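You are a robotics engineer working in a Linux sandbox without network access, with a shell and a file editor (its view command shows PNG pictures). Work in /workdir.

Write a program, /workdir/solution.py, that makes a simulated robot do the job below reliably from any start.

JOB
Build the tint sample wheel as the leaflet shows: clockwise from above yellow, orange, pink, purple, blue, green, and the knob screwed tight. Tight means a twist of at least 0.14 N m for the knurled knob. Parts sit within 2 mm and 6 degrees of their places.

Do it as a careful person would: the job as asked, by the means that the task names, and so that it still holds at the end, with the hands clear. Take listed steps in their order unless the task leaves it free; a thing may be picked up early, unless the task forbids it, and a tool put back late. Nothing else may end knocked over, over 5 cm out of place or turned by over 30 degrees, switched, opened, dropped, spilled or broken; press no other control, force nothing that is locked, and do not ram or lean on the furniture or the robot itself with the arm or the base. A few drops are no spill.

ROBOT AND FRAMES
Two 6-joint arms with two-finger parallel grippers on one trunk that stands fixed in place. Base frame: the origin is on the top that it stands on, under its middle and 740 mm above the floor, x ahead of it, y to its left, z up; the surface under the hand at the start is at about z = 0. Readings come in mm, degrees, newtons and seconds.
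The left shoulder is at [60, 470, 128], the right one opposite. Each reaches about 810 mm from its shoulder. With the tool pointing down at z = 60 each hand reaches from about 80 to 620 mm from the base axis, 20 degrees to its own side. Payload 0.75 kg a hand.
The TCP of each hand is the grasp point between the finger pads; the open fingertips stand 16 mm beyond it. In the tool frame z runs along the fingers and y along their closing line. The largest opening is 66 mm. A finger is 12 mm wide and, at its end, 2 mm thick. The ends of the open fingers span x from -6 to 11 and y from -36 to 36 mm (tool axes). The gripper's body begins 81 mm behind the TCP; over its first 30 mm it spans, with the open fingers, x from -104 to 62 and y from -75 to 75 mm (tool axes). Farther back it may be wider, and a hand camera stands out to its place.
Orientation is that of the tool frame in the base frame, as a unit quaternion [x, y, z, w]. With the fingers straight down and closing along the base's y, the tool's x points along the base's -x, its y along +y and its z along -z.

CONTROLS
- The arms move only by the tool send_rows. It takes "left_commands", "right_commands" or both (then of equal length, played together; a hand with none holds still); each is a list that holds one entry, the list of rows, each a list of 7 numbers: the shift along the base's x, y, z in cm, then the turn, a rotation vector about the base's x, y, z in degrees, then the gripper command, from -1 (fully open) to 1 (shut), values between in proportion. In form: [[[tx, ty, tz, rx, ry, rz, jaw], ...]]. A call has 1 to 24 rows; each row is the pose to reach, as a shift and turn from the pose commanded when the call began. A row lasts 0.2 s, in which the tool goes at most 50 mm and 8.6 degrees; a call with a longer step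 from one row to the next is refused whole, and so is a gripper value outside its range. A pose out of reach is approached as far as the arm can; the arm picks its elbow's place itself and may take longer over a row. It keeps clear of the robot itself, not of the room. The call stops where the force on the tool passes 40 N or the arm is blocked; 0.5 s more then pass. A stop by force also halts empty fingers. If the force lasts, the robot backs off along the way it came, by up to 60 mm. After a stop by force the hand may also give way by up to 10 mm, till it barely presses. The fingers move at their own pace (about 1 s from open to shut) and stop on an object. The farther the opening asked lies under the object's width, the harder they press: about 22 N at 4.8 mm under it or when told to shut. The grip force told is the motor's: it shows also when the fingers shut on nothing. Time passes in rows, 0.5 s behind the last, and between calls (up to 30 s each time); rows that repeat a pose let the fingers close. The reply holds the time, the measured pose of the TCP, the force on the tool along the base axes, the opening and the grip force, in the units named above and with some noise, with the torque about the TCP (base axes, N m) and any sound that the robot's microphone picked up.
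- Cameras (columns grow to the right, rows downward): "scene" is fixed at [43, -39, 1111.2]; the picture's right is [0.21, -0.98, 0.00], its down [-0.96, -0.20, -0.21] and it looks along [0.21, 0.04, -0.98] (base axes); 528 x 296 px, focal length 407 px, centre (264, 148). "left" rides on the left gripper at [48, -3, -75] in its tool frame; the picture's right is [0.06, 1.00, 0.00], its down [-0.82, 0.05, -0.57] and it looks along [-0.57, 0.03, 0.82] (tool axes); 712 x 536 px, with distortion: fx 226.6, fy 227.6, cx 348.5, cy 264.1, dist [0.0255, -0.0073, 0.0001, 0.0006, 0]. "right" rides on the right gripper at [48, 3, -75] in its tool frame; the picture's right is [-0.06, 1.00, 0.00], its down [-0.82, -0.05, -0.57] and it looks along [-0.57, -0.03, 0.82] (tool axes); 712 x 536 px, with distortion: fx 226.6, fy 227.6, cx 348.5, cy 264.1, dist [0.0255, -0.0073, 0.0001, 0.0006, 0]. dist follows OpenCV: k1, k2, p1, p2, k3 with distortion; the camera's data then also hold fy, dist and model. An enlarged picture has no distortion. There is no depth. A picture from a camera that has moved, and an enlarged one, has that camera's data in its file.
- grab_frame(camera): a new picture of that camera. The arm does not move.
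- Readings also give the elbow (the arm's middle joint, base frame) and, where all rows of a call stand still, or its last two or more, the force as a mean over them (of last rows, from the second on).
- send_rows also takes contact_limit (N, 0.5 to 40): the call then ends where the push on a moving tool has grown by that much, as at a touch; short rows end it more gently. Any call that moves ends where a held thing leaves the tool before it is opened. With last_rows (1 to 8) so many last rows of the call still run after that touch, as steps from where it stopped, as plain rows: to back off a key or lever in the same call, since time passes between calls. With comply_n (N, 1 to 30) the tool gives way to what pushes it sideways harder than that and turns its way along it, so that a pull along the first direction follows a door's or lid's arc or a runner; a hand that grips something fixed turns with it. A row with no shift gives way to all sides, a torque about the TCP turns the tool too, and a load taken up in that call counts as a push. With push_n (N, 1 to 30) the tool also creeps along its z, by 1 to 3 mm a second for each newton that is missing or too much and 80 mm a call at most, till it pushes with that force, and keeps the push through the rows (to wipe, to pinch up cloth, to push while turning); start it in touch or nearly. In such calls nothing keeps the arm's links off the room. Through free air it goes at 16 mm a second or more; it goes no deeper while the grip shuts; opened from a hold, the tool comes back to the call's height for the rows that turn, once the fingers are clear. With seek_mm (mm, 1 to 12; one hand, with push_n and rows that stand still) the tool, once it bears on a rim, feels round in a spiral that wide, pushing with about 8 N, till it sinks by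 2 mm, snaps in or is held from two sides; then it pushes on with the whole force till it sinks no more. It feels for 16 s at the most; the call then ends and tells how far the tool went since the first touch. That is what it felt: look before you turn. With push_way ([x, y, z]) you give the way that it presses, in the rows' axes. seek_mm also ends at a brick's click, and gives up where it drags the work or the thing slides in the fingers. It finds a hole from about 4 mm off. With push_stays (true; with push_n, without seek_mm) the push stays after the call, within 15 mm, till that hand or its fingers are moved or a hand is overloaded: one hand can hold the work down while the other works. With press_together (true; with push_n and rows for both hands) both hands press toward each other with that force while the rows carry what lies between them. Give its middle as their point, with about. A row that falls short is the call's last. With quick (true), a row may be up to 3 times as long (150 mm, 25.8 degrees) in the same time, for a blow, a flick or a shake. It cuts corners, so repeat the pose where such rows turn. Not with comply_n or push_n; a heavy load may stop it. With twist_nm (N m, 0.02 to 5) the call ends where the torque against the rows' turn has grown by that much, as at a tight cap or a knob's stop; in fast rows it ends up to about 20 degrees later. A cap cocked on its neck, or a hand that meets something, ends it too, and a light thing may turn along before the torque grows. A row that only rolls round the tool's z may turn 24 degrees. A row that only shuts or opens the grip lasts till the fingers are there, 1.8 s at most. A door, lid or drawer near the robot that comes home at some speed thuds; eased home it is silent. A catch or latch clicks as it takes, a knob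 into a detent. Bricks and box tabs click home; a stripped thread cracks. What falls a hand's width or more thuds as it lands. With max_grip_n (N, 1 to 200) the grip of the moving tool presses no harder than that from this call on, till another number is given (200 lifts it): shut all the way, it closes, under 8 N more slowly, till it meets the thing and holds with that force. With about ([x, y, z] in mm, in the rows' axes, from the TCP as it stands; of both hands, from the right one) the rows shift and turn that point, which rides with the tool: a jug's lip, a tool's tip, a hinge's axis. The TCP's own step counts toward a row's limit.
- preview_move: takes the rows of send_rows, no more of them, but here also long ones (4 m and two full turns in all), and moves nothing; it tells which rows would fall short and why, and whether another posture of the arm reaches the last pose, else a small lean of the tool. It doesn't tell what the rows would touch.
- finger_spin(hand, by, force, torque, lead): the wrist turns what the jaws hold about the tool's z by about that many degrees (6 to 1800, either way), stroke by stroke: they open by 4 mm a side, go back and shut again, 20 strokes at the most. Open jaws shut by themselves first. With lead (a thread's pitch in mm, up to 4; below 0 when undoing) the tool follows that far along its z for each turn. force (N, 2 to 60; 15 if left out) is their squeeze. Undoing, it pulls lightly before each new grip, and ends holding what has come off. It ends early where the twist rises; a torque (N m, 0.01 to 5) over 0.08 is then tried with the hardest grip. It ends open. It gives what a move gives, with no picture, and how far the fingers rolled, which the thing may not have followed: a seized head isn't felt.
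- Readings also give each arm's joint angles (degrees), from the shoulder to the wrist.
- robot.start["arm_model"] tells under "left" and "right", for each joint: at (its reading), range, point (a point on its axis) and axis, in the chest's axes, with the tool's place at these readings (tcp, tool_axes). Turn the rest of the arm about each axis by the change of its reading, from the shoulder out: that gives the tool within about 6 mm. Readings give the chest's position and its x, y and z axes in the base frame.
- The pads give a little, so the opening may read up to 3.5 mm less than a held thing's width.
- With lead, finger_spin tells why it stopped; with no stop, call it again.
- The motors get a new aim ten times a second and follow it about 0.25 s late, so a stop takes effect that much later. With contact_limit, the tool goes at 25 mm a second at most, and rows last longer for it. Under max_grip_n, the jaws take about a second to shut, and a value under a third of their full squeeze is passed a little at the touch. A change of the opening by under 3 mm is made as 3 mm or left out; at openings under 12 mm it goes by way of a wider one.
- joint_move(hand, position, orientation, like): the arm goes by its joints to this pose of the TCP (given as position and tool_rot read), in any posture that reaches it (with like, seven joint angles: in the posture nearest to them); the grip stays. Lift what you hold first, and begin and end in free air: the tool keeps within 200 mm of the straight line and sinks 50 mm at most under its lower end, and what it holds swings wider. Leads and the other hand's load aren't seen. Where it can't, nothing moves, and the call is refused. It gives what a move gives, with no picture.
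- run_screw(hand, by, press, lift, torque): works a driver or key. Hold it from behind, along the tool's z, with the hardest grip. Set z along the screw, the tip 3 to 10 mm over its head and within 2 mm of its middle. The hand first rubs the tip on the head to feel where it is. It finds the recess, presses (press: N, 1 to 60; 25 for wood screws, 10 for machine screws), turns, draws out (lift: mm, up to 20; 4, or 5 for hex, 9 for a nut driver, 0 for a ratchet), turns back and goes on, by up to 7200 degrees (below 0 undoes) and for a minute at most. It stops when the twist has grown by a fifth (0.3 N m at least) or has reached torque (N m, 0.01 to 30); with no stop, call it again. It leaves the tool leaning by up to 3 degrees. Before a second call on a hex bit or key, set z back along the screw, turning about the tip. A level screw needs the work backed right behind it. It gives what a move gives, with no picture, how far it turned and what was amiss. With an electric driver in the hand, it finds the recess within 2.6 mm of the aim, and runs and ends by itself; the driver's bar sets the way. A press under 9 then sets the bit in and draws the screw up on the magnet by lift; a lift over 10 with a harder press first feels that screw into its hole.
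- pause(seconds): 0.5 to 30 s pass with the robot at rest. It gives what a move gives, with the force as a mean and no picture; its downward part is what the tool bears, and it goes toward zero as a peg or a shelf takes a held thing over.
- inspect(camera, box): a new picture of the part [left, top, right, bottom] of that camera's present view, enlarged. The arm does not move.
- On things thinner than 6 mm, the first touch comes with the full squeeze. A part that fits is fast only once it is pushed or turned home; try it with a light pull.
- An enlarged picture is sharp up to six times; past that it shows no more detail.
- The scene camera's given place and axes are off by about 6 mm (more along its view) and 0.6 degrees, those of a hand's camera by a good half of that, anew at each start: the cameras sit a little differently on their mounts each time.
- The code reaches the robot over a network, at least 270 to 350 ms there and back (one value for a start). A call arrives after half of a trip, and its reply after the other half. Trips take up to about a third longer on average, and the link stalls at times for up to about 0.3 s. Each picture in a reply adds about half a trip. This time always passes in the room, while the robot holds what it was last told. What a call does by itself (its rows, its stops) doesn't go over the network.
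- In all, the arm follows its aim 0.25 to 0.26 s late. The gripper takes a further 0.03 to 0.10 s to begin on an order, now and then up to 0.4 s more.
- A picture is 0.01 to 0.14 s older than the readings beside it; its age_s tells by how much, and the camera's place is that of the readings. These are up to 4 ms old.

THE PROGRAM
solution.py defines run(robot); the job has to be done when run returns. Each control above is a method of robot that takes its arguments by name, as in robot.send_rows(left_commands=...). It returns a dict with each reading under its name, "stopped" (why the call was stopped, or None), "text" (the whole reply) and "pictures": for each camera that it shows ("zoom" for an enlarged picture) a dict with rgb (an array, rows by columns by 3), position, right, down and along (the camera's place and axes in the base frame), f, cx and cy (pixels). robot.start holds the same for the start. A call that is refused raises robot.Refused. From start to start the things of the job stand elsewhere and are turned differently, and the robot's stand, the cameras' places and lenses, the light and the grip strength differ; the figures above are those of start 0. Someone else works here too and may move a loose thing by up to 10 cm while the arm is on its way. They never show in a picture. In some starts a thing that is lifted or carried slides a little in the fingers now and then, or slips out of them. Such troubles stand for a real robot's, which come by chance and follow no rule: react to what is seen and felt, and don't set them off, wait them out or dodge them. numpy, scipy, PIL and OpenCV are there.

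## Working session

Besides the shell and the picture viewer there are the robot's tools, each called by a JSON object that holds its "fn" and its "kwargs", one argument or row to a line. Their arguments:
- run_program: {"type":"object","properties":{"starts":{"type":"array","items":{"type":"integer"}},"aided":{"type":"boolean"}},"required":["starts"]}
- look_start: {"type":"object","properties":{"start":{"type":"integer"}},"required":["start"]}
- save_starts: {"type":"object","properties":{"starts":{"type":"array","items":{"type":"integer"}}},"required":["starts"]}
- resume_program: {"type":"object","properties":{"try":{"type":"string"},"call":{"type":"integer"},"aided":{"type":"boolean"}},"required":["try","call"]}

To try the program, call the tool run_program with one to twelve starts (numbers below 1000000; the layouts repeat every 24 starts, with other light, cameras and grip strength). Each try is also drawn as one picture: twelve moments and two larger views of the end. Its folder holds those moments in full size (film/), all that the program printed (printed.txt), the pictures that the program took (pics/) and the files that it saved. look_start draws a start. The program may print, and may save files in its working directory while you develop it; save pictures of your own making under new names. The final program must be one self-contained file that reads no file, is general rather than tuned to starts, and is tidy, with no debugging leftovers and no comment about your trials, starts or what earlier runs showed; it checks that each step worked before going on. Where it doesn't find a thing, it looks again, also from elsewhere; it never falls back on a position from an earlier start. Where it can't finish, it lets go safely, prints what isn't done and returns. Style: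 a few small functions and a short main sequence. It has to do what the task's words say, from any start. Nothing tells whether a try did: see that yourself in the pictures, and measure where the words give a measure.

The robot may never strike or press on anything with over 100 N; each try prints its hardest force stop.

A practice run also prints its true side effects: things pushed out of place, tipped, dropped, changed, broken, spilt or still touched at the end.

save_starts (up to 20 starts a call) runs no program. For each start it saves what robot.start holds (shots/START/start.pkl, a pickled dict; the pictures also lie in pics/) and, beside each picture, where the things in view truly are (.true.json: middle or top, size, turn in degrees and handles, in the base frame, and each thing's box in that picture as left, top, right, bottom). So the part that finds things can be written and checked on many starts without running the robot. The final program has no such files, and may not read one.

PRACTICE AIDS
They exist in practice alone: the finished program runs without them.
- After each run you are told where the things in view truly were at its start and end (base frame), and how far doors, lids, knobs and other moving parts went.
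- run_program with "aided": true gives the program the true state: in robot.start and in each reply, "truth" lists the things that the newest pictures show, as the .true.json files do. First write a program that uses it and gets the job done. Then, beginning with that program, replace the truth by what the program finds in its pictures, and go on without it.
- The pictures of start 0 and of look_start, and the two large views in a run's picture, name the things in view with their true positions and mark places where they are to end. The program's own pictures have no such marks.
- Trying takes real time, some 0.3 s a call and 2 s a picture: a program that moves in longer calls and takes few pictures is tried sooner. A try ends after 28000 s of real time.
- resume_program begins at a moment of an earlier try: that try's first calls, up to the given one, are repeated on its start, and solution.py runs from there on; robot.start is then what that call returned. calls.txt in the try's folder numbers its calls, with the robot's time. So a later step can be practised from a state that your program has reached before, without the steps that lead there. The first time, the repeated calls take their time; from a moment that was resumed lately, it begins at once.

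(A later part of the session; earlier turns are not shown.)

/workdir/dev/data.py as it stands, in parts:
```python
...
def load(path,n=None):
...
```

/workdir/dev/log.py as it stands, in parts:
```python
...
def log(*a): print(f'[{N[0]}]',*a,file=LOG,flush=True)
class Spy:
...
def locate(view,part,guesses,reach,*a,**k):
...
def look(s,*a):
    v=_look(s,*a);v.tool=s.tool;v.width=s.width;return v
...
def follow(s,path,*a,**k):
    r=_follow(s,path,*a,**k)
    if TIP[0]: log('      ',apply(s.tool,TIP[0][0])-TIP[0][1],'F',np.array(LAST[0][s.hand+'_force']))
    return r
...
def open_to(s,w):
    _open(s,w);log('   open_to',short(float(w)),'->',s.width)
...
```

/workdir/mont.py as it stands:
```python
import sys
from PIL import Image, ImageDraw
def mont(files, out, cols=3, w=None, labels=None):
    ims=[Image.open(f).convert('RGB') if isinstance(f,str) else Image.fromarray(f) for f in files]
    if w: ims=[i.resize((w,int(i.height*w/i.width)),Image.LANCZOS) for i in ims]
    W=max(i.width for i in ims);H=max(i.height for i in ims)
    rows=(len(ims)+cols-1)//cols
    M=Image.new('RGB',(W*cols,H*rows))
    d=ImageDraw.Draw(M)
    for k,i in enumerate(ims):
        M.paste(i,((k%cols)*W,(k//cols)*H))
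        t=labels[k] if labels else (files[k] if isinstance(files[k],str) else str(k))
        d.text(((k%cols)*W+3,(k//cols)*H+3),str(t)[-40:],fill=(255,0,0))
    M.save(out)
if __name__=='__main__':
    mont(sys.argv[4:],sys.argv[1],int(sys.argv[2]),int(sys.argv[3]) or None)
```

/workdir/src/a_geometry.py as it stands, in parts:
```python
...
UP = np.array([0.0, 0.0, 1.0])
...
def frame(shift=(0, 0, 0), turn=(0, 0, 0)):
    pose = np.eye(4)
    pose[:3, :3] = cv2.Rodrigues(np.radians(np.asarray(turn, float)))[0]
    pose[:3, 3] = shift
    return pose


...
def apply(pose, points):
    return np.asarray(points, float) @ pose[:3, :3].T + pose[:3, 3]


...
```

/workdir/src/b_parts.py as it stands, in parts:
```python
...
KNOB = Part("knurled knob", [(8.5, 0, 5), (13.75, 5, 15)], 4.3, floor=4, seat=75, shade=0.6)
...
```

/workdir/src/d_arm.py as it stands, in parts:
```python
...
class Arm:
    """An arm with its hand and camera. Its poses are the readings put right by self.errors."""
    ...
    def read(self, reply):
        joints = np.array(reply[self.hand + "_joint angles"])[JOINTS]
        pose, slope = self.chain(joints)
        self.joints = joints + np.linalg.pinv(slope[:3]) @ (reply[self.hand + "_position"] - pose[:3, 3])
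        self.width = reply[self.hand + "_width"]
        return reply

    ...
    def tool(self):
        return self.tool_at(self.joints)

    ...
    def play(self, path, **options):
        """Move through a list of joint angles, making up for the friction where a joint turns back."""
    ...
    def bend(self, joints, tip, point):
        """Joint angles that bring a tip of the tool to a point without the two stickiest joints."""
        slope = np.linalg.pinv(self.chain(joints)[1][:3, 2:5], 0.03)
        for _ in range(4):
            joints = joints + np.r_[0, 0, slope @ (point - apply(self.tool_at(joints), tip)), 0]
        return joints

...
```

```bash
cd /workdir && sed -n '440,470p' runs/017_start0/log.txt | cut -c1-400; echo; sed -n '415,445p' runs/017_start1/log.txt | cut -c1-300; echo; sed -n '680,703p' runs/017_start3/log.txt | cut -c1-300; grep -n "rolled\|strokes:\|right_joint\|right_position" runs/017_start3/log.txt
```

```text
[461]    open_to 45.50 -> 45.8
[465]    locate knurled knob sup 1.00 n 90 <[ 460.9  -391.49   10.46] z[ 0.02 -0.01  1.  ]> d [ 0.05 -0.   -0.55  0.18  0.07 -0.  ]
[466]        [-1.64 -0.85 11.14] F [-1.1  0.5  1.8]
[467]        [ 0.8  -0.64 10.64] F [0.4 0.2 2.1]
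[468]        [0.43 0.45 8.78] F [1.7 0.8 2.1]
[469]        [-0.44 -1.32  5.04] F [2.  1.7 1.8]
[470]        [-0.08  0.28  3.78] F [0.  0.4 3.1]
[471]        [0.51 0.2  1.09] F [1.6 0.6 1.9]
[472]        [ 0.13  0.2  -0.11] F [1.1 1.2 2.5]
[472]    lower -> -0.11 tilt [ 0.49  0.06 -0.04] joints [ 11.  19. 103.  -1.  58.  48.]
[473]    locate knurled knob sup 0.99 n 91 <[ 460.96 -391.82   10.27] z[ 0.01 -0.01  1.  ]> d [ 0.06 -0.33 -0.19  0.09 -0.24 -0.  ]
[474]    open_to 0.00 -> 26.6
[474]    sank -0.6995357442845389
[475]    locate knurled knob sup 1.00 n 83 <[ 460.71 -392.33   10.29] z[ 0.01 -0.02  1.  ]> d [-0.19 -0.84 -0.16  0.19 -0.29 -0.01]
[476] > insert right knurled knob
[478] > measure_load right knurled knob
[479]    locate knurled knob sup 0.98 n 81 <[361.87 -44.39 120.04] z[0.03 0.01 1.  ]> d [ 0.5  -0.48  3.08 -0.53  0.93  0.01]
[480]    locate STAND sup 0.70 n 516 <[360.09 -43.27  -0.97] z[0. 0. 1.]> d [ 0.16 -0.24 -0.42 -0.18  0.1  -0.08]
[481]        [0.99 0.75 5.33] F [ 7.5 10.9  0.7]
[482]        [-0.25  0.51  4.02] F [7.5 9.5 1. ]
[483]        [-0.85  0.12  1.72] F [6.  7.8 0.5]
[484]        [-0.82  0.16  1.63] F [7.  8.9 1.2]
[485]        [ 0.43 -0.49  1.12] F [6.9 9.1 0.5]
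[486]        [0.11 0.18 0.54] F [ 2.1  1.7 -1.9]
[486]    lower -> 0.54 tilt [-0.05 -0.21  0.26] joints [55. 35. 61. -1. 84. -6.]
[486] < insert <[359.45 -43.14  93.1 ] z[ 0.01  0.   -1.  ]>
[486] > tighten right
[487] STOPPED finger_spin the twist at the wrist rose to the torque asked for t: 915.6 left_position: [325.5, 442.2, 253.4] left_tool_rot: [-0.015, 1.0, 0.022, 0.01] left_force: [0.1, -1.0, 0.8] left_mean force: [0.05, 0.08, -0. [186.9, -287.0, 338.0] [359.5, -49.7, 86.1] [325.5, 442.2, 253.4]
[487] > release right knurled knob
[488]    open_to 37.50 -> 37.1
[489] > is_seated right knurled knob

[431] > find right knurled knob
[435]    locate knurled knob sup 0.95 n 88 <[ 432.31 -427.93   10.93] z[ 0.01 -0.    1.  ]> 
[435] > pick right knurled knob view
[435] > plan_grasp right knurled knob view 45.50
[435] < plan_grasp <[ 432.31 -427.93   30.93] z[-0. -0. -1.]>
[436]    open_to 45.50 -> 45.8
[441]    locate knurled knob sup 0.97 n 87 <[ 432.07 -427.56   10.76] z[-0.   -0.01  1.  ]> d [-0.23  0.37 -0.17  0.74 -0.55 -0.01]
[442]        [-0.34  0.28 12.09] F [0.9 0.7 2.1]
[443]        [-0.05 -1.84  7.53] F [1.1 0.9 1.2]
[444]        [0.76 0.33 6.12] F [1.4 0.7 2.2]
[445]        [-0.76 -1.13  3.1 ] F [1.5 0.1 1.9]
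[446]        [-0.54  0.84  1.8 ] F [2.8 0.2 1.9]
[447]        [-0.39 -0.32 -0.7 ] F [1.1 0.3 1.2]
[447]    lower -> -0.70 tilt [ 0.52  0.27 -0.13] joints [  6.  14. 111.  -1.  56. 104.]
[448]    locate knurled knob sup 0.98 n 90 <[ 431.71 -427.64   10.75] z[-0.   -0.01  1.  ]> d [-0.36 -0.08 -0.01 -0.05 -0.17 -0.  ]
[449]    open_to 0.00 -> 26.8
[449]    sank -0.20411530244039966
[450]    locate knurled knob sup 0.98 n 82 <[ 430.53 -427.43   10.76] z[-0.02 -0.01  1.  ]> d [-1.54  0.12 -0.01 -0.18 -1.18 -0.02]
[451] > insert right knurled knob
[453] > measure_load right knurled knob
[454]    locate knurled knob sup 1.00 n 81 <[309.96 -42.7  118.25] z[0.04 0.01 1.  ]> d [ 0.68 -0.56  3.08 -0.43  0.86  0.01]
[455]    locate STAND sup 0.72 n 452 <[308.49 -42.35  -1.06] z[ 0.01 -0.    1.  ]> d [ 0.28  0.02 -0.27 -0.08  0.3  -0.25]
[456]        [1.06 2.19 6.73] F [6.1 9.5 0.3]
[457]        [-0.81 -0.12  6.18] F [5.2 8.8 0. ]
[458]        [-0.23  0.44  4.89] F [4.8 7.3 0.4]
[459]        [-0.11  0.36  3.4 ] F [4.9 7.1 0.9]
[460]        [ 0.39 -0.39 -0.11] F [4.4 6.8 1.6]
[460]    lower -> -0.11 tilt [-0.42 -0.21  0.23] joints [60. 30. 70. -2. 81.  6.]
[460] < insert <[309.68 -42.27  92.92] z[ 0.01  0.   -1.  ]>
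[460] > tighten right
[461] finger_spin {'hand': 'right', 'by': 1800, 'force': 15, 'torque': 0.2, 'lead': 1.25} t: 933.8

[688]    locate knurled knob sup 0.94 n 85 <[149.02 -85.15  -0.24] z[-0.    0.01  1.  ]> d [-0.2   0.14 -0.17 -0.03 -0.14  0.  ]
[689]        [-1.06  0.17 12.93] F [ 0.1 -2.2  2.4]
[690]        [-0.04 -1.17  9.32] F [-0.1 -2.3  1.2]
[691]        [-0.64  1.49  8.23] F [1.2 2.6 1.5]
[692]        [0.21 0.22 6.21] F [0.5 0.4 1.2]
[693]        [-0.04 -0.57  3.25] F [0.6 3.3 1.7]
[694]        [-0.22  0.13  0.14] F [1.4 2.3 2.1]
[694]    lower -> 0.14 tilt [-0.55 -0.18 -0.04] joints [ 77.  19. 107.   3.  54.  -7.]
[695]    locate knurled knob sup 0.99 n 91 <[148.9  -84.8   -0.36] z[0.   0.01 1.  ]> d [-0.12  0.35 -0.12  0.02  0.13 -0.  ]
[696]    open_to 0.00 -> 26.6
[696]    sank -0.327763235106481
[697]    locate knurled knob sup 0.96 n 81 <[148.08 -84.77  -0.13] z[-0.    0.01  1.  ]> d [-0.94  0.38  0.11 -0.1  -0.01 -0.  ]
[698] > insert right knurled knob
[699] > measure_load right knurled knob
[700]    locate knurled knob sup 0.95 n 80 <[309.82 -51.45 120.71] z[-0.  0.  1.]> d [-0.35  0.82  2.7  -0.28  0.1  -0.  ]
[701]    locate STAND sup 0.73 n 616 <[311.9  -54.12  -0.66] z[ 0.   -0.01  1.  ]> d [ 0.25 -0.09  0.19  0.02 -0.12 -0.02]
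[702]        [-0.12  0.61 11.37] F [0.2 1.5 2.4]
[703]        [0.85 1.36 8.16] F [0.2 1.8 2. ]
[704]        [-1.6  -2.55  3.4 ] F [-3.6 -4.2 -1. ]
[705]        [2.26 1.57 2.99] F [-0.2  0.6  1.8]
[706]        [-0.05 -0.02 -0.16] F [2.  3.9 1.4]
[706]    lower -> -0.16 tilt [-0.19  0.21 -0.29] joints [59. 28. 73.  4. 77. -6.]
[706] < insert <[311.79 -54.77  94.42] z[-0.01  0.   -1.  ]>
[706] > tighten right
142:right_position: [202.6, -427.6, 47.6]
148:right_joint angles: [12.4, -29.3, 0.0, 154.2, 3.8, 56.0, 23.6]
714:right_position: [303.6, -39.7, 100.7]
721:right_joint angles: [58.5, 30.1, 0.0, 71.1, 4.9, 79.4, 175.1]
725:fingers rolled: 235.0
726:strokes: 5
737:right_position: [304.1, -39.0, 93.5]
744:right_joint angles: [58.5, 31.0, 0.0, 70.9, 4.9, 79.3, 166.2]
748:fingers rolled: 205.0
749:strokes: 5
760:right_position: [305.4, -38.2, 89.8]
767:right_joint angles: [58.3, 31.5, 0.0, 70.9, 5.4, 78.8, 175.1]
771:fingers rolled: 116.0
772:strokes: 4
```

```bash
cd /workdir && python3 - <<'E'
import pickle
s=pickle.load(open('shots/0/start.pkl','rb'))
print(s.keys())
m=s['arm_model']['right']
for k in m: print(k,m[k])
E
cat shots/0/pics/*scene*.true.json | python3 -c "
import json,sys
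d=json.load(sys.stdin)
for t in (d if isinstance(d,list) else d.get('things',d)): print(t)
" | cut -c1-400
```

```text
dict_keys(['stopped', 'text', 't', 'left_position', 'left_tool_rot', 'left_force', 'left_moment', 'left_width', 'left_grasp_force', 'left_joint angles', 'left_elbow', 'right_position', 'right_tool_rot', 'right_force', 'right_moment', 'right_width', 'right_grasp_force', 'right_joint angles', 'right_elbow', 'chest position', 'chest axes', 'pictures', 'arm_model'])
at [18.97, -22.67, 0.0, 101.56, -0.03, 102.14, 19.47]
range [[-175.0, 175.0], [-104.0, 70.0], [0.0, 0.0], [2.0, 178.0], [-175.0, 175.0], [-105.0, 126.0], [-175.0, 175.0]]
point [[60.0, -470.0, -48.0], [60.0, -470.0, 0.0], [60.0, -470.0, 0.0], [2.6, -489.7, 299.8], [188.2, -425.9, 338.3], [281.0, -394.0, 357.6], [279.3, -394.7, 252.9]]
axis [[0.0, 0.0, 1.0], [-0.325, 0.9457, 0.0], [0.0, 0.0, 0.0], [-0.325, 0.9457, 0.0], [0.928, 0.3189, 0.1926], [-0.3249, 0.9458, -0.0006], [-0.0169, -0.0064, -0.9998]]
slides [False, False, False, False, False, False, False]
tcp [277.7, -395.3, 157.9]
tool_axes [[-0.9998, 0.0097, 0.016], [0.0096, 0.9999, -0.0066], [-0.0161, -0.0064, -0.9999]]
{'name': 'spacer sleeve', 'centre': [212.0, 130.0, 11.0], 'size': [24.0, 24.0, 22.0], 'yaw': -64.0, 'tilt': 0, 'foot_top_z': [0.0, 22.0], 'box': [211, 156, 221, 166]}
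{'name': 'lens wheel', 'centre': [389.0, 275.0, 27.0], 'size': [184.0, 184.0, 18.0], 'yaw': -87.0, 'tilt': 0, 'foot_top_z': [18.0, 36.0], 'box': [146, 59, 212, 122]}
{'name': 'yellow sample lens', 'centre': [319.0, -337.0, 21.0], 'size': [43.0, 43.0, 17.0], 'yaw': 28.0, 'tilt': 0, 'foot_top_z': [12.0, 29.0], 'box': [383, 147, 400, 163]}
{'name': 'orange sample lens', 'centre': [247.0, -226.0, 21.0], 'size': [43.0, 43.0, 17.0], 'yaw': -56.0, 'tilt': 0, 'foot_top_z': [12.0, 29.0], 'box': [339, 165, 356, 181]}
{'name': 'pink sample lens', 'centre': [339.0, -403.0, 21.0], 'size': [43.0, 43.0, 17.0], 'yaw': -90.0, 'tilt': 0, 'foot_top_z': [12.0, 29.0], 'box': [408, 145, 425, 161]}
{'name': 'purple sample lens', 'centre': [215.0, -446.0, 11.0], 'size': [43.0, 43.0, 17.0], 'yaw': 19.0, 'tilt': 10, 'foot_top_z': [-2.0, 24.0], 'box': [417, 193, 435, 210]}
{'name': 'blue sample lens', 'centre': [339.0, -247.0, 21.0], 'size': [43.0, 43.0, 17.0], 'yaw': -90.0, 'tilt': 0, 'foot_top_z': [12.0, 29.0], 'box': [352, 134, 368, 150]}
{'name': 'green sample lens', 'centre': [202.0, -327.0, 9.0], 'size': [43.0, 43.0, 17.0], 'yaw': 89.0, 'tilt': 0, 'foot_top_z': [0.0, 17.0], 'box': [372, 189, 389, 206]}
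{'name': 'keeper disc', 'centre': [429.0, -257.0, 20.0], 'size': [96.0, 96.0, 16.0], 'yaw': -90.0, 'tilt': 0, 'foot_top_z': [12.0, 28.0], 'box': [350, 96, 385, 129]}
{'name': 'nylon washer', 'centre': [429.0, -350.0, 22.0], 'size': [22.0, 22.0, 5.0], 'yaw': -90.0, 'tilt': 0, 'foot_top_z': [19.0, 24.0], 'box': [397, 114, 405, 122]}
{'name': 'knurled knob', 'centre': [460.0, -393.0, 20.0], 'size': [28.0, 28.0, 15.0], 'yaw': -22.0, 'tilt': 0, 'foot_top_z': [12.0, 27.0], 'box': [412, 105, 424, 116]}
{'name': 'right tint wheel parts board', 'centre': [359.0, -325.0, 12.0], 'size': [250.0, 250.0, 23.0], 'yaw': -90.0, 'tilt': 0, 'foot_top_z': [0.0, 23.0], 'box': [336, 91, 438, 194]}
{'name': 'left tint wheel parts board', 'centre': [372.0, 256.0, 12.0], 'size': [250.0, 250.0, 24.0], 'yaw': -87.0, 'tilt': 0, 'foot_top_z': [0.0, 24.0], 'box': [132, 51, 236, 148]}
```

```bash
cd /workdir && ls runs/017_start0 | head -20; ls runs/017_start0/pics | tail -30; sed -n '480,492p' runs/017_start0/calls.txt; sed -n '470,500p' runs/017_start0/log.txt | cut -c1-200; grep adjust runs/017_start*/log.txt | cut -c1-250; ls pics start0/pics
```

```text
calls.txt
d.pkl
film
film.png
log.txt
pics
printed.txt
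solution.py
v021_calibrate.jpg
v025_calibrate.jpg
v027_calibrate.jpg
v080_find.jpg
v085_pick.jpg
v092_preclose.jpg
v094_closed.jpg
v097_measure_load.jpg
v098_insert.jpg
v111_is_seated.jpg
v112_is_seated.jpg
v115_find.jpg
626_zoom.json
626_zoom.png
629_zoom.json
629_zoom.png
635_zoom.json
635_zoom.png
637_zoom.json
637_zoom.png
642_zoom.json
642_zoom.png
645_zoom.json
645_zoom.png
648_zoom.json
648_zoom.png
656_zoom.json
656_zoom.png
658_zoom.json
658_zoom.png
662_zoom.json
662_zoom.png
664_zoom.json
664_zoom.png
667_zoom.json
667_zoom.png
674_zoom.json
674_zoom.png
676_zoom.json
676_zoom.png
680_zoom.json
680_zoom.png
480 857.0 s inspect
481 859.6 s send_rows
482 861.0 s send_rows
483 862.6 s send_rows
484 864.0 s send_rows
485 865.6 s send_rows
486 867.0 s send_rows
487 915.6 s finger_spin
488 917.0 s send_rows
489 918.9 s send_rows
490 920.2 s send_rows
491 925.4 s send_rows
492 925.9 s inspect
[489] > is_seated right knurled knob
[492]    locate STAND sup 0.68 n 769 <[360.1  -46.79  -0.52] z[-0.  0.  1.]> d [ 0.01 -3.52  0.45  0.16 -0.1  -4.16]
[493]    locate knurled knob sup 0.94 n 88 <[360.06 -46.62  81.37] z[ 0. -0.  1.]> d [0.06 0.15 6.89 0.02 0.31 0.  ]
[493] < is_seated False
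[493] > find right knurled knob
[495]    locate knurled knob sup 0.92 n 86 <[360.57 -47.32  81.52] z[0. 0. 1.]> 
[495] > pick right knurled knob view
[495] > plan_grasp right knurled knob view 45.50
[495] < plan_grasp <[360.57 -47.32 101.52] z[-0.  0. -1.]>
[496]    open_to 45.50 -> 45.1
[498]    locate knurled knob sup 0.94 n 85 <[360.65 -47.32  81.13] z[-0.01  0.01  1.  ]> d [ 0.08  0.   -0.39 -0.57 -0.52  0.  ]
[499]        [ 1.01  0.33 12.79] F [1.5 0.5 3. ]
[500]        [-1.07  1.21 10.6 ] F [-1.  -1.6  1.4]
[501]        [ 0.29 -0.08  8.68] F [0.4 0.2 2.1]
[502]        [-0.46  0.18  5.08] F [2.9 1.2 1.9]
[503]        [0.39 0.39 3.18] F [1.  2.2 2.1]
[504]        [-0.32 -0.12 -0.82] F [1.9 2.2 1.9]
[504]    lower -> -0.82 tilt [-0.39 -0.38 -0.14] joints [ 55.  35.  63.  -1.  83. -40.]
[505]    locate knurled knob sup 0.96 n 88 <[360.49 -46.94  80.64] z[-0.    0.01  1.  ]> d [-0.16  0.38 -0.49  0.35  0.1   0.  ]
[506]    open_to 0.00 -> 26.6
[506]    sank -0.3079359503955459
[507]    locate knurled knob sup 0.99 n 81 <[360.46 -46.86  80.48] z[-0.  0.  1.]> d [-0.19  0.46 -0.65  0.53  0.14  0.  ]
[508] STOPPED send_rows stopped in row 4 (right hand): the held thing left the tool; the commanded pose is now the measured one t: 951.6 left_position: [325.5, 442.2, 253.4] left_tool_rot: [-0.015, 1.
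[508] ! pick Trouble('a move was cut short (stopped in row 4 (right hand): the held thing left the tool; the commanded pose is now the measured one)')
[508] > back_off right knurled knob
[509]    open_to 37.50 -> 37.0
[509] > find_stand right
[511]    locate STAND sup 0.70 n 870 <[356.67 -49.49  -0.51] z[0. 0. 1.]> d [-3.44 -2.7   0.01 -0.1   0.16  4.  ]
[511] > is_seated right knurled knob
[511] < is_seated False
[511] > find right knurled knob
runs/017_start0/log.txt:[48]    adjust 9 1 [-0.    0.66 -0.2   0.67 -0.72 -4.64 -3.92 -1.02  6.43 -0.26  0.32 -0.61 -0.13  0.6  -0.12] (array([360.44, -42.77,   0.  ]), np.float64(0.1822609717273095))
runs/017_start0/log.txt:[69]    adjust 9 1 [-0.   -0.36  0.27  2.69  0.12 -1.4  -0.93 -0.83  5.84  0.2   0.03  0.12  0.28  0.13  0.21] (array([350.22, -51.44,   0.  ]), np.float64(0.14245559684231077))
runs/017_start1/log.txt:[30]    adjust 9 1 [ 0.    0.35  0.28  0.97 -1.27  2.55 -1.63  0.44 -2.21 -0.56  0.48  0.23  0.19  0.32 -0.29] (array([309.13, -42.34,   0.  ]), np.float64(0.13800200511158295))
runs/017_start1/log.txt:[50]    adjust 9 1 [ 0.    0.62 -0.7  -2.04  0.49  2.93  3.55 -4.93 -3.13 -0.01 -0.12 -0.17 -0.33  0.02 -0.  ] (array([316.86, -41.59,   0.  ]), np.float64(0.14707893391087218))
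runs/017_start3/log.txt:[29]    adjust 9 1 [-0.   -0.38 -0.02 -3.9   1.86 -0.28  0.37  0.66  1.46  0.31 -0.11 -0.57 -1.3  -0.21  0.49] (array([311.95, -53.57,   0.  ]), np.float64(0.13554467425930639))
runs/017_start3/log.txt:[50]    adjust 9 1 [-0.   -0.21  0.7   1.76 -0.95 -3.96 -4.08  1.23  7.96  0.26 -0.15  0.01  0.73 -0.12  0.07] (array([304.02, -48.54,   0.  ]), np.float64(0.12708058489657878))
pics:
ex.png
m.png
ov.png
sc.png
w.png

start0/pics:
000_left.json
000_left.png
000_right.json
000_right.png
000_scene.json
000_scene.png
```

```bash
cd /workdir && python3 mont.py pics/m.png 2 800 runs/017_start0/v492_is_seated.jpg runs/017_start0/v493_is_seated.jpg runs/017_start0/v480_insert.jpg runs/017_start0/v479_measure_load.jpg; ls runs/017_start0/film
```

```text
00_0s.png
01_42s.png
02_75s.png
03_132s.png
04_186s.png
05_259s.png
06_364s.png
07_504s.png
08_658s.png
09_819s.png
10_966s.png
11_1130s.png
```

View /workdir/pics/m.png

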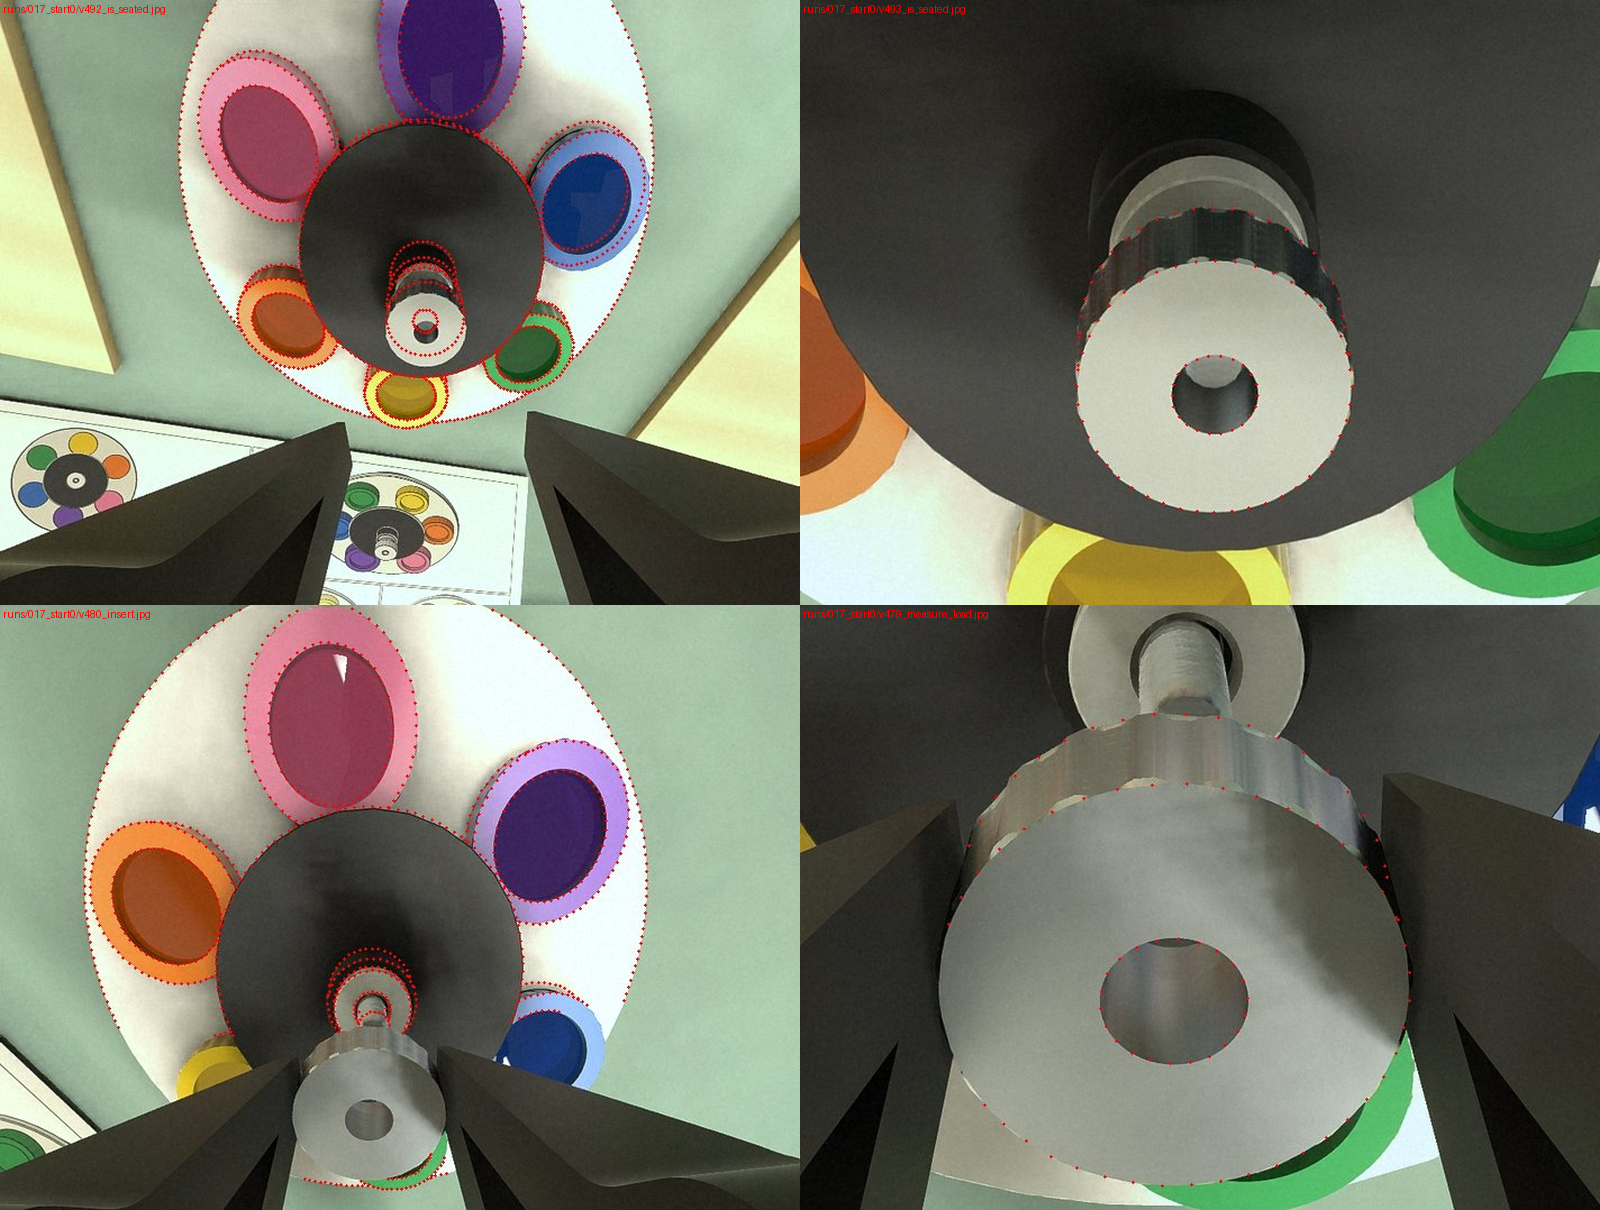

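View /workdir/start0/pics/000_scene.png

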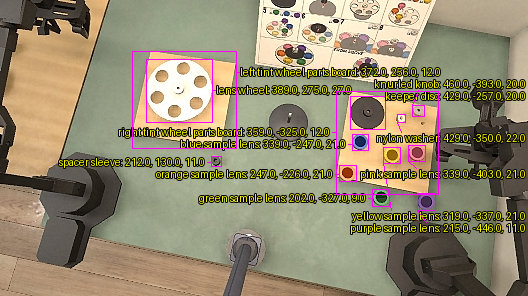

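```bash
cd /workdir && sed -n '/> mount right blue/,/> mount right nylon/p' runs/017_start0/log.txt | cut -c1-170 | grep -v "^\[[0-9]*\]        \[" 
```

```text
[296] > mount right blue lens
[296] > is_seated right blue lens
[296] < is_seated False
[296] > find right blue lens
[299]    locate blue lens sup 0.92 n 135 <[ 341.49 -244.78   11.95] z[-0. -0.  1.]> 
[299] > pick right blue lens view
[299] > plan_grasp right blue lens view 60.50
[299] < plan_grasp <[ 342.35 -242.43   35.45] z[ 0.  0. -1.]>
[300]    open_to 60.50 -> 60.6
[303]    locate blue lens sup 0.98 n 134 <[ 341.26 -244.83   11.55] z[ 0.01 -0.01  1.  ]> d [-0.22 -0.05 -0.4   0.21  0.64  0.  ]
[309]    lower -> -1.03 tilt [ 0.08 -0.09  0.19] joints [ 39.  12. 114.  -1.  55. -26.]
[310]    locate blue lens sup 0.96 n 132 <[ 341.2  -244.86   11.62] z[ 0. -0.  1.]> d [-0.07 -0.03  0.07 -0.11 -0.19 -0.  ]
[311]    open_to 0.00 -> 41.8
[311]    sank -0.20136819787398963
[312]    locate blue lens sup 0.96 n 126 <[ 341.6  -245.3    11.57] z[ 0. -0.  1.]> d [ 0.34 -0.47  0.02 -0.27 -0.27  0.  ]
[313] > insert right blue lens
[315] > measure_load right blue lens
[316]    locate blue lens sup 0.97 n 122 <[316.5    0.96  57.08] z[-0.    0.01  1.  ]> d [ 0.59 -0.3   2.94  0.24  0.1   0.  ]
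[317]    locate STAND sup 0.68 n 287 <[360.77 -42.51  -0.92] z[0.01 0.   1.  ]> d [ 0.39  0.05 -0.72 -0.1   0.06 -0.13]
[325]    lower -> -0.38 tilt [ 0.65 -0.2  -0.2 ] joints [62. 42. 59. -1. 80.  4.]
[325] < insert <[316.7    5.43  57.6 ] z[-0. -0. -1.]>
[325] > release right blue lens
[326]    open_to 52.50 -> 52.5
[327] > is_seated right blue lens
[329]    locate STAND sup 0.83 n 839 <[360.88 -42.73  -0.54] z[ 0. -0.  1.]> d [ 0.11 -0.23  0.38  0.28 -0.09  0.35]
[330]    locate blue lens sup 0.90 n 136 <[315.49   1.73  36.05] z[-0.  0.  1.]> d [-0.12 -0.5   0.24 -0.35 -0.28  0.  ]
[330] < is_seated True
[330] > mount right green lens
[330] > is_seated right green lens
[330] < is_seated False
[330] > find right green lens
[333]    locate green lens sup 0.93 n 136 <[ 204.44 -324.85    0.39] z[ 0.01 -0.02  1.  ]> 
[333] > pick right green lens view
[333] > plan_grasp right green lens view 60.50
[333] < plan_grasp <[ 205.15 -326.07   25.66] z[-0.17  0.3  -0.94]>
[334]    open_to 60.50 -> 60.8
[339]    locate green lens sup 0.90 n 132 <[ 204.42 -325.11    0.44] z[ 0.   -0.01  1.  ]> d [-0.02 -0.26  0.05 -0.56 -0.37 -0.  ]
[348]    lower -> -0.95 tilt [-0.09  0.14 -0.55] joints [  25.  -13.  150.   26.   48. -109.]
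[349]    locate green lens sup 0.90 n 121 <[ 204.24 -325.06    0.43] z[ 0.   -0.01  1.  ]> d [-0.18  0.05 -0.01  0.06  0.08  0.  ]
[350]    open_to 0.00 -> 41.9
[350]    sank 0.10385958477308677
[351]    locate green lens sup 0.84 n 108 <[ 202.8  -325.97    0.16] z[ 0.   -0.01  1.  ]> d [-1.62 -0.87 -0.28  0.02  0.13  0.  ]
[352] > insert right green lens
[356] > measure_load right green lens
[357]    locate green lens sup 0.89 n 117 <[375.23  23.44  67.48] z[-0.01 -0.02  1.  ]> d [-1.34  0.44  2.46  0.71 -0.39  0.01]
[358]    locate STAND sup 0.80 n 307 <[360.99 -43.2   -0.43] z[-0.  0.  1.]> d [ 0.11 -0.46  0.11 -0.22 -0.45  0.03]
[366]    lower -> 0.65 tilt [ 0.27  0.13 -0.31] joints [58. 37. 70. -4. 55. 14.]
[366] < insert <[376.19  18.13  60.39] z[ 0.22  0.25 -0.94]>
[366] > release right green lens
[367]    open_to 52.50 -> 52.0
[368] > is_seated right green lens
[372]    locate STAND sup 0.69 n 774 <[360.06 -43.28  -0.55] z[-0. -0.  1.]> d [-0.93 -0.08 -0.12  0.11  0.08 -3.15]
[373]    locate green lens sup 0.85 n 129 <[379.8   16.95  35.52] z[0. 0. 1.]> d [ 0.13 -0.63 -0.05 -0.15  0.27  0.  ]
[373] < is_seated True
[373] > mount right keeper disc
[373] > is_seated right keeper disc
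[373] < is_seated False
[373] > find right keeper disc
[375]    locate keeper disc sup 0.81 n 216 <[ 431.28 -254.35   12.47] z[ 0. -0.  1.]> 
[375] > pick right keeper disc view
[375] > plan_grasp right keeper disc view 44
[375] < plan_grasp <[ 431.82 -254.24   35.11] z[ 0.17  0.03 -0.98]>
[376]    open_to 44.00 -> 44.0
[379]    locate keeper disc sup 0.84 n 197 <[ 431.21 -254.51   11.87] z[ 0. -0.  1.]> d [-0.08 -0.16 -0.6  -0.05 -0.1  -0.  ]
[386]    lower -> -0.19 tilt [-0.21 -0.02  0.15] joints [ 32.  17. 106.  -6.  48.  29.]
[387]    locate keeper disc sup 0.73 n 148 <[ 431.27 -254.38   11.42] z[-0.   -0.01  1.  ]> d [ 0.07  0.14 -0.45  0.14 -0.12 -0.  ]
[388]    open_to 0.00 -> 24.6
[388]    sank -0.5080379515749911
[389]    locate keeper disc sup 0.68 n 117 <[ 431.51 -255.31   11.36] z[-0.   -0.01  1.  ]> d [ 0.31 -0.8  -0.51  0.09 -0.11 -0.  ]
[390] > insert right keeper disc
[391] > measure_load right keeper disc
[392]    locate keeper disc sup 0.73 n 126 <[362.43 -46.71 117.87] z[ 0.01 -0.02  1.  ]> d [ 0.01 -0.75  2.23  0.46  0.06 -0.  ]
[393]    locate STAND sup 0.83 n 277 <[359.86 -42.98  -0.65] z[-0. -0.  1.]> d [-0.2   0.3  -0.1   0.08 -0.05 -0.  ]
[400]    lower -> 0.17 tilt [-0.02 -0.14  0.4 ] joints [55. 28. 74. -0. 69. -3.]
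[400] < insert <[359.74 -42.92  76.01] z[ 0.09  0.14 -0.99]>
[401] > release right keeper disc
[402]    open_to 36.00 -> 35.7
[403] > is_seated right keeper disc
[405]    locate STAND sup 0.63 n 681 <[360.21 -43.08  -0.49] z[-0. -0.  1.]> d [ 0.35 -0.11  0.16 -0.1   0.09 -0.01]
[406]    locate keeper disc sup 0.83 n 194 <[360.35 -42.57  53.97] z[ 0.   -0.02  1.  ]> d [0.21 0.57 0.46 1.33 0.26 0.  ]
[406] < is_seated True
[406] > mount right nylon washer
```

```bash
cd /workdir && sed -n '/> mount right green/,/> mount right keeper/p' runs/017_start0/log.txt | cut -c1-170 | sed -n '/> insert/,$p'; python3 mont.py pics/m.png 2 800 runs/017_start0/v329_is_seated.jpg runs/017_start0/v358_insert.jpg runs/017_start0/v372_is_seated.jpg runs/017_start0/v405_is_seated.jpg
```

```text
[352] > insert right green lens
[356] > measure_load right green lens
[357]    locate green lens sup 0.89 n 117 <[375.23  23.44  67.48] z[-0.01 -0.02  1.  ]> d [-1.34  0.44  2.46  0.71 -0.39  0.01]
[358]    locate STAND sup 0.80 n 307 <[360.99 -43.2   -0.43] z[-0.  0.  1.]> d [ 0.11 -0.46  0.11 -0.22 -0.45  0.03]
[359]        [-0.94 -2.91 11.36] F [-5.5 -7.7 -1.3]
[360]        [ 0.53  1.36 11.74] F [0.7 0.2 2.9]
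[361]        [-0.22 -1.34  7.2 ] F [-2.  -2.1  0.3]
[362]        [0.26 0.46 7.63] F [-0.9 -2.6  1.3]
[363]        [0.92 1.13 7.35] F [0.5 1.1 2.5]
[364]        [ 0.15 -0.33  4.23] F [2.4 3.9 0.7]
[365]        [-0.94 -0.15  1.74] F [1.  3.1 1.8]
[366]        [ 1.24 -0.2   0.65] F [0.9 2.5 2.5]
[366]    lower -> 0.65 tilt [ 0.27  0.13 -0.31] joints [58. 37. 70. -4. 55. 14.]
[366] < insert <[376.19  18.13  60.39] z[ 0.22  0.25 -0.94]>
[366] > release right green lens
[367]    open_to 52.50 -> 52.0
[368] > is_seated right green lens
[372]    locate STAND sup 0.69 n 774 <[360.06 -43.28  -0.55] z[-0. -0.  1.]> d [-0.93 -0.08 -0.12  0.11  0.08 -3.15]
[373]    locate green lens sup 0.85 n 129 <[379.8   16.95  35.52] z[0. 0. 1.]> d [ 0.13 -0.63 -0.05 -0.15  0.27  0.  ]
[373] < is_seated True
[373] > mount right keeper disc
```

View /workdir/pics/m.png

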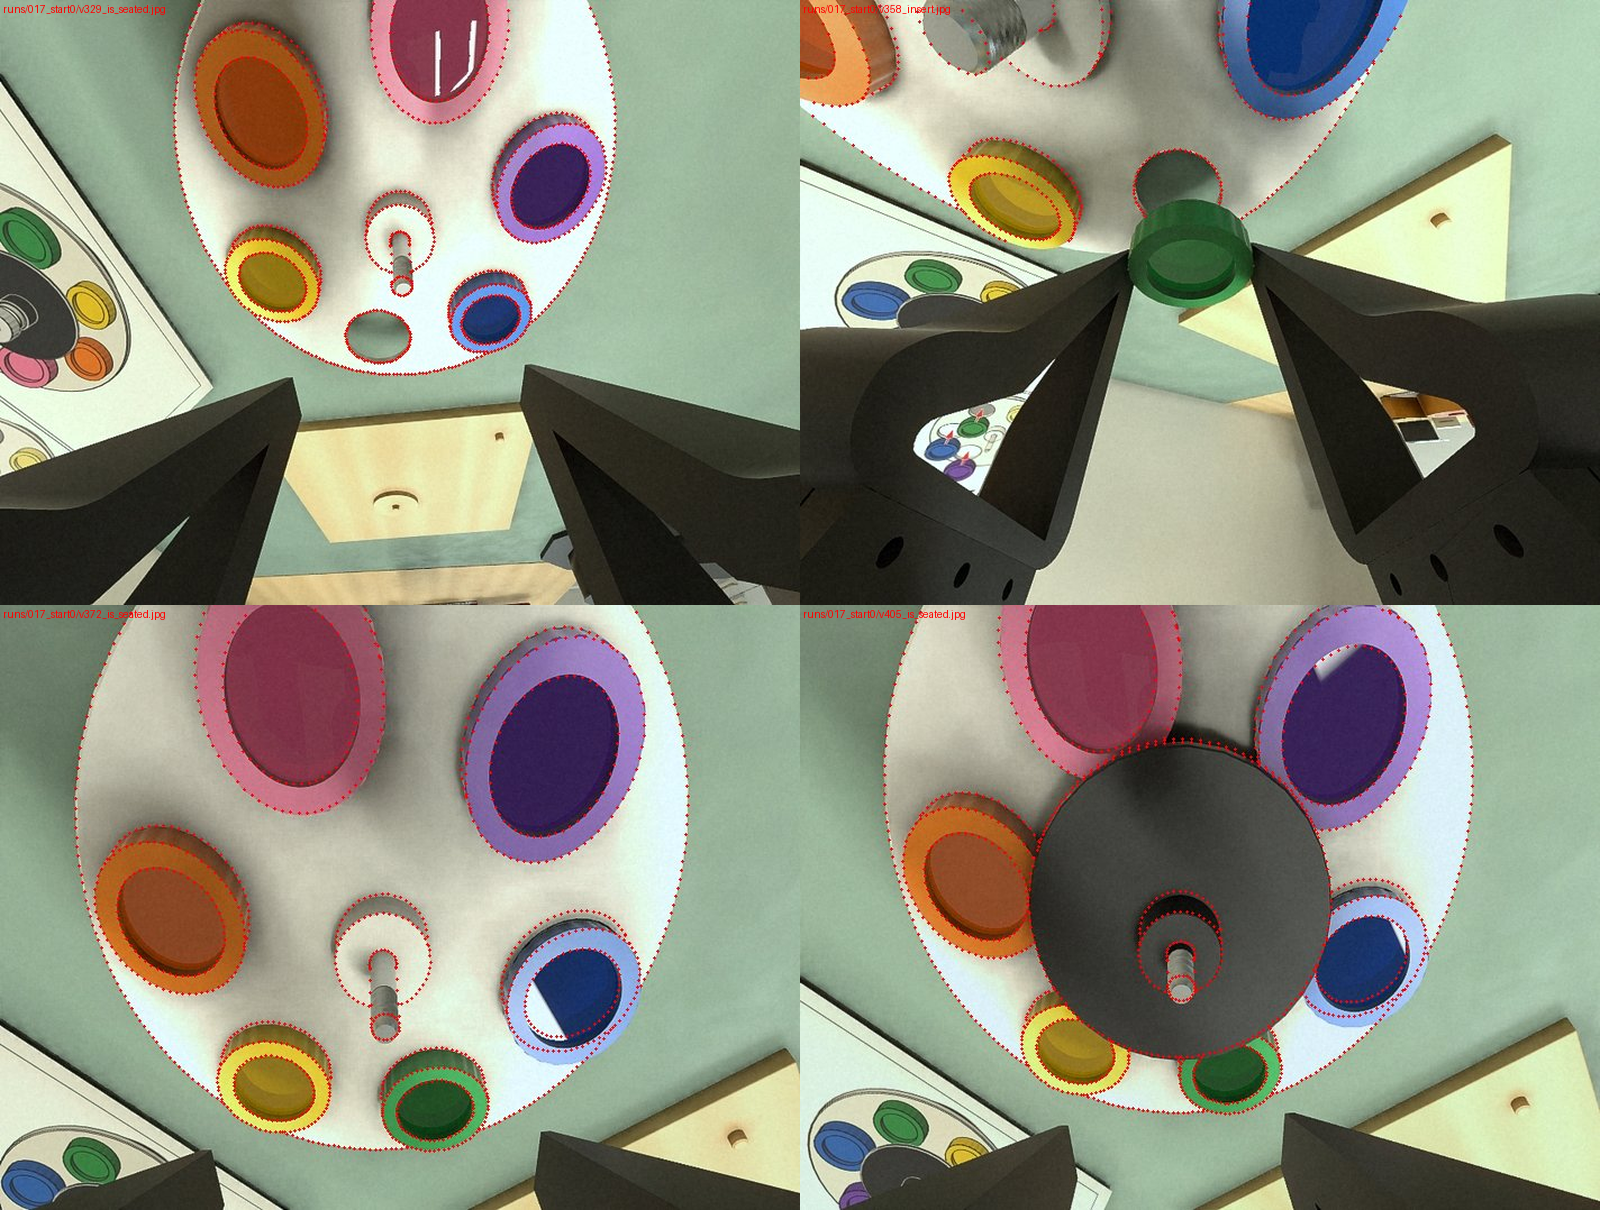

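```bash
cd /workdir && cat build.py && cat > dev/k1.py <<'E'
def run(robot):
    try: _k(Spy(robot))
    except Exception: log(traceback.format_exc());print(traceback.format_exc()[-600:])
def _k(robot):
    s0=pickle.load(open('/workdir/shots/0/start.pkl','rb'))
    class R: pass
    r=R();r.start=s0
    arm=Arm(r,'right');arm.robot=robot;arm.read(robot.start);arm.jaw=1.0
    arm.errors=np.array([0,0.66,-0.2,0.67,-0.72,-4.64,-3.92,-1.02,6.43,-0.26,0.32,-0.61,-0.13,0.6,-0.12])
    def see():
        v=arm.look(apply(arm.tool,[0,0,12]),22)
        k=TRUTH.get('knurled knob');log('  truth',k and (k['centre'],k['yaw'],k['tilt']),[(n,t['centre'],t['yaw']) for n,t in TRUTH.items() if 'foot' in n or 'lens wheel' in n])
        pose,sup,_=locate(v,KNOB,[frame(apply(arm.tool,[0,0,0])*[1,1,0]+z*UP) for z in range(73,92,3)],5)
        return pose
    def roll(to,rate,**o):
        n=int(abs(to-arm.joints[5])/rate)+1
        a=arm.joints[5]
        path=np.linspace(arm.joints,np.r_[arm.joints[:5],to],n+1)[1:]
        rep=arm.play(list(path)+[path[-1]],**o)
        log(f'  roll {a:.0f}->{to:.0f} got {arm.joints[5]:.1f} M',rep['right_moment'],'F',rep['right_force'],'tcp',arm.tool[:3,3],'w',arm.width,rep['stopped'])
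        return rep
    log(robot.start['text'])
    pose=see()
    for stroke in range(16):
        stop=None
        for to in (0,150):
            if to>arm.joints[5]+10:
                stop=roll(to,15,twist_nm=0.2)['stopped']
                if stop: break
        if stop:
            log(LAST[0]['text'][-700:])
            pose=see()
            r=robot.pause(seconds=1);log('  pause M',r['right_moment']);arm.read(r)
        arm.open_to(38)
        roll(0,20);pose=see();roll(-150,20)
        if pose is not None:
            tip=np.array([0,0,11.]);aim=arm.bend(arm.joints,tip,apply(pose,[0,0,9]));arm.follow([aim,aim]);log('  aim',apply(arm.tool,tip)-apply(pose,[0,0,9]))
        arm.open_to(0)
    arm.open_to(40)
E
python3 build.py dev/log.py dev/k1.py
```

```text
import sys,glob
src=''.join(open(f).read().rstrip('\n')+'\n\n\n' for f in sorted(glob.glob('/workdir/src/*.py'))).rstrip('\n')+'\n'
for f in sys.argv[1:]: src+='\n\n'+open(f).read()
open('/workdir/solution.py','w').write(src)
compile(src,'solution.py','exec')
print(len(src.splitlines()),'lines')
1085 lines
```

{"fn": "resume_program", "kwargs": {
  "try": "017_start0",
  "call": 486,
  "aided": true
}}

```text
start 0: the program ran to its end; ended at 986 s after 60 calls; force stops 0; side effects: tint washer is still touched; picture: runs/018_start0/film.png
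truly, at the start (base frame, mm): spacer sleeve middle [212.0, 130.0, 11.0], turned -64.0 degrees; lens wheel middle [389.0, 275.0, 27.0], turned -87.0 degrees; yellow sample lens middle [319.0, -337.0, 21.0], turned 28.0 degrees; orange sample lens middle [247.0, -226.0, 21.0], turned -56.0 degrees; pink sample lens middle [339.0, -403.0, 21.0], turned -90.0 degrees; purple sample lens middle [215.0, -446.0, 11.0], turned 19.0 degrees; blue sample lens middle [339.0, -247.0, 21.0], turned -90.0 degrees; green sample lens middle [202.0, -327.0, 9.0], turned 89.0 degrees; keeper disc middle [429.0, -257.0, 20.0], turned -90.0 degrees; nylon washer middle [429.0, -350.0, 22.0], turned -90.0 degrees; knurled knob middle [460.0, -393.0, 20.0], turned -22.0 degrees; right tint wheel parts board middle [359.0, -325.0, 12.0], turned -90.0 degrees; left tint wheel parts board middle [372.0, 256.0, 12.0], turned -87.0 degrees
truly, at the end (base frame, mm): lens wheel middle [361.0, -40.0, 45.0], turned -79.0 degrees; yellow sample lens middle [424.0, -27.0, 45.0], turned 40.0 degrees; orange sample lens middle [404.0, -88.0, 45.0], turned -73.0 degrees; pink sample lens middle [341.0, -100.0, 44.0], turned -123.0 degrees; purple sample lens middle [299.0, -52.0, 44.0], turned 62.0 degrees; blue sample lens middle [319.0, 10.0, 48.0], turned 173.0 degrees; green sample lens middle [382.0, 21.0, 45.0], turned 15.0 degrees; keeper disc middle [361.0, -40.0, 62.0], turned -56.0 degrees; nylon washer middle [361.0, -40.0, 74.0], turned -168.0 degrees; knurled knob middle [305.0, -91.0, 49.0], turned -8.0 degrees; wheel foot middle [361.0, -40.0, 45.0], turned -89.0 degrees; tint wheel leaflet middle [617.0, -124.0, 133.0], turned -88.0 degrees; right tint wheel parts board middle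 [358.0, -327.0, 12.0], turned -90.0 degrees; left tint wheel parts board middle [368.0, 257.0, 12.0], turned -87.0 degrees
ped"]
              ~~~~~~~~~^^^^^^
  File "solution.py", line 414, in play
    reply = self.read(self.robot.send_rows(**{self.hand + "_commands": [rows]}, **options))
                      ~~~~~~~~~~~~~~~~~~~~^^^^^^^^^^^^^^^^^^^^^^^^^^^^^^^^^^^^^^^^^^^^^^^^
  File "solution.py", line 974, in g
    r=LAST[0]=f(**kw);N[0]+=1
              ~^^^^^^
           ~~~~~~~~~~~~^^
Refused: row 1 steps farther than a row can; nothing moved
```

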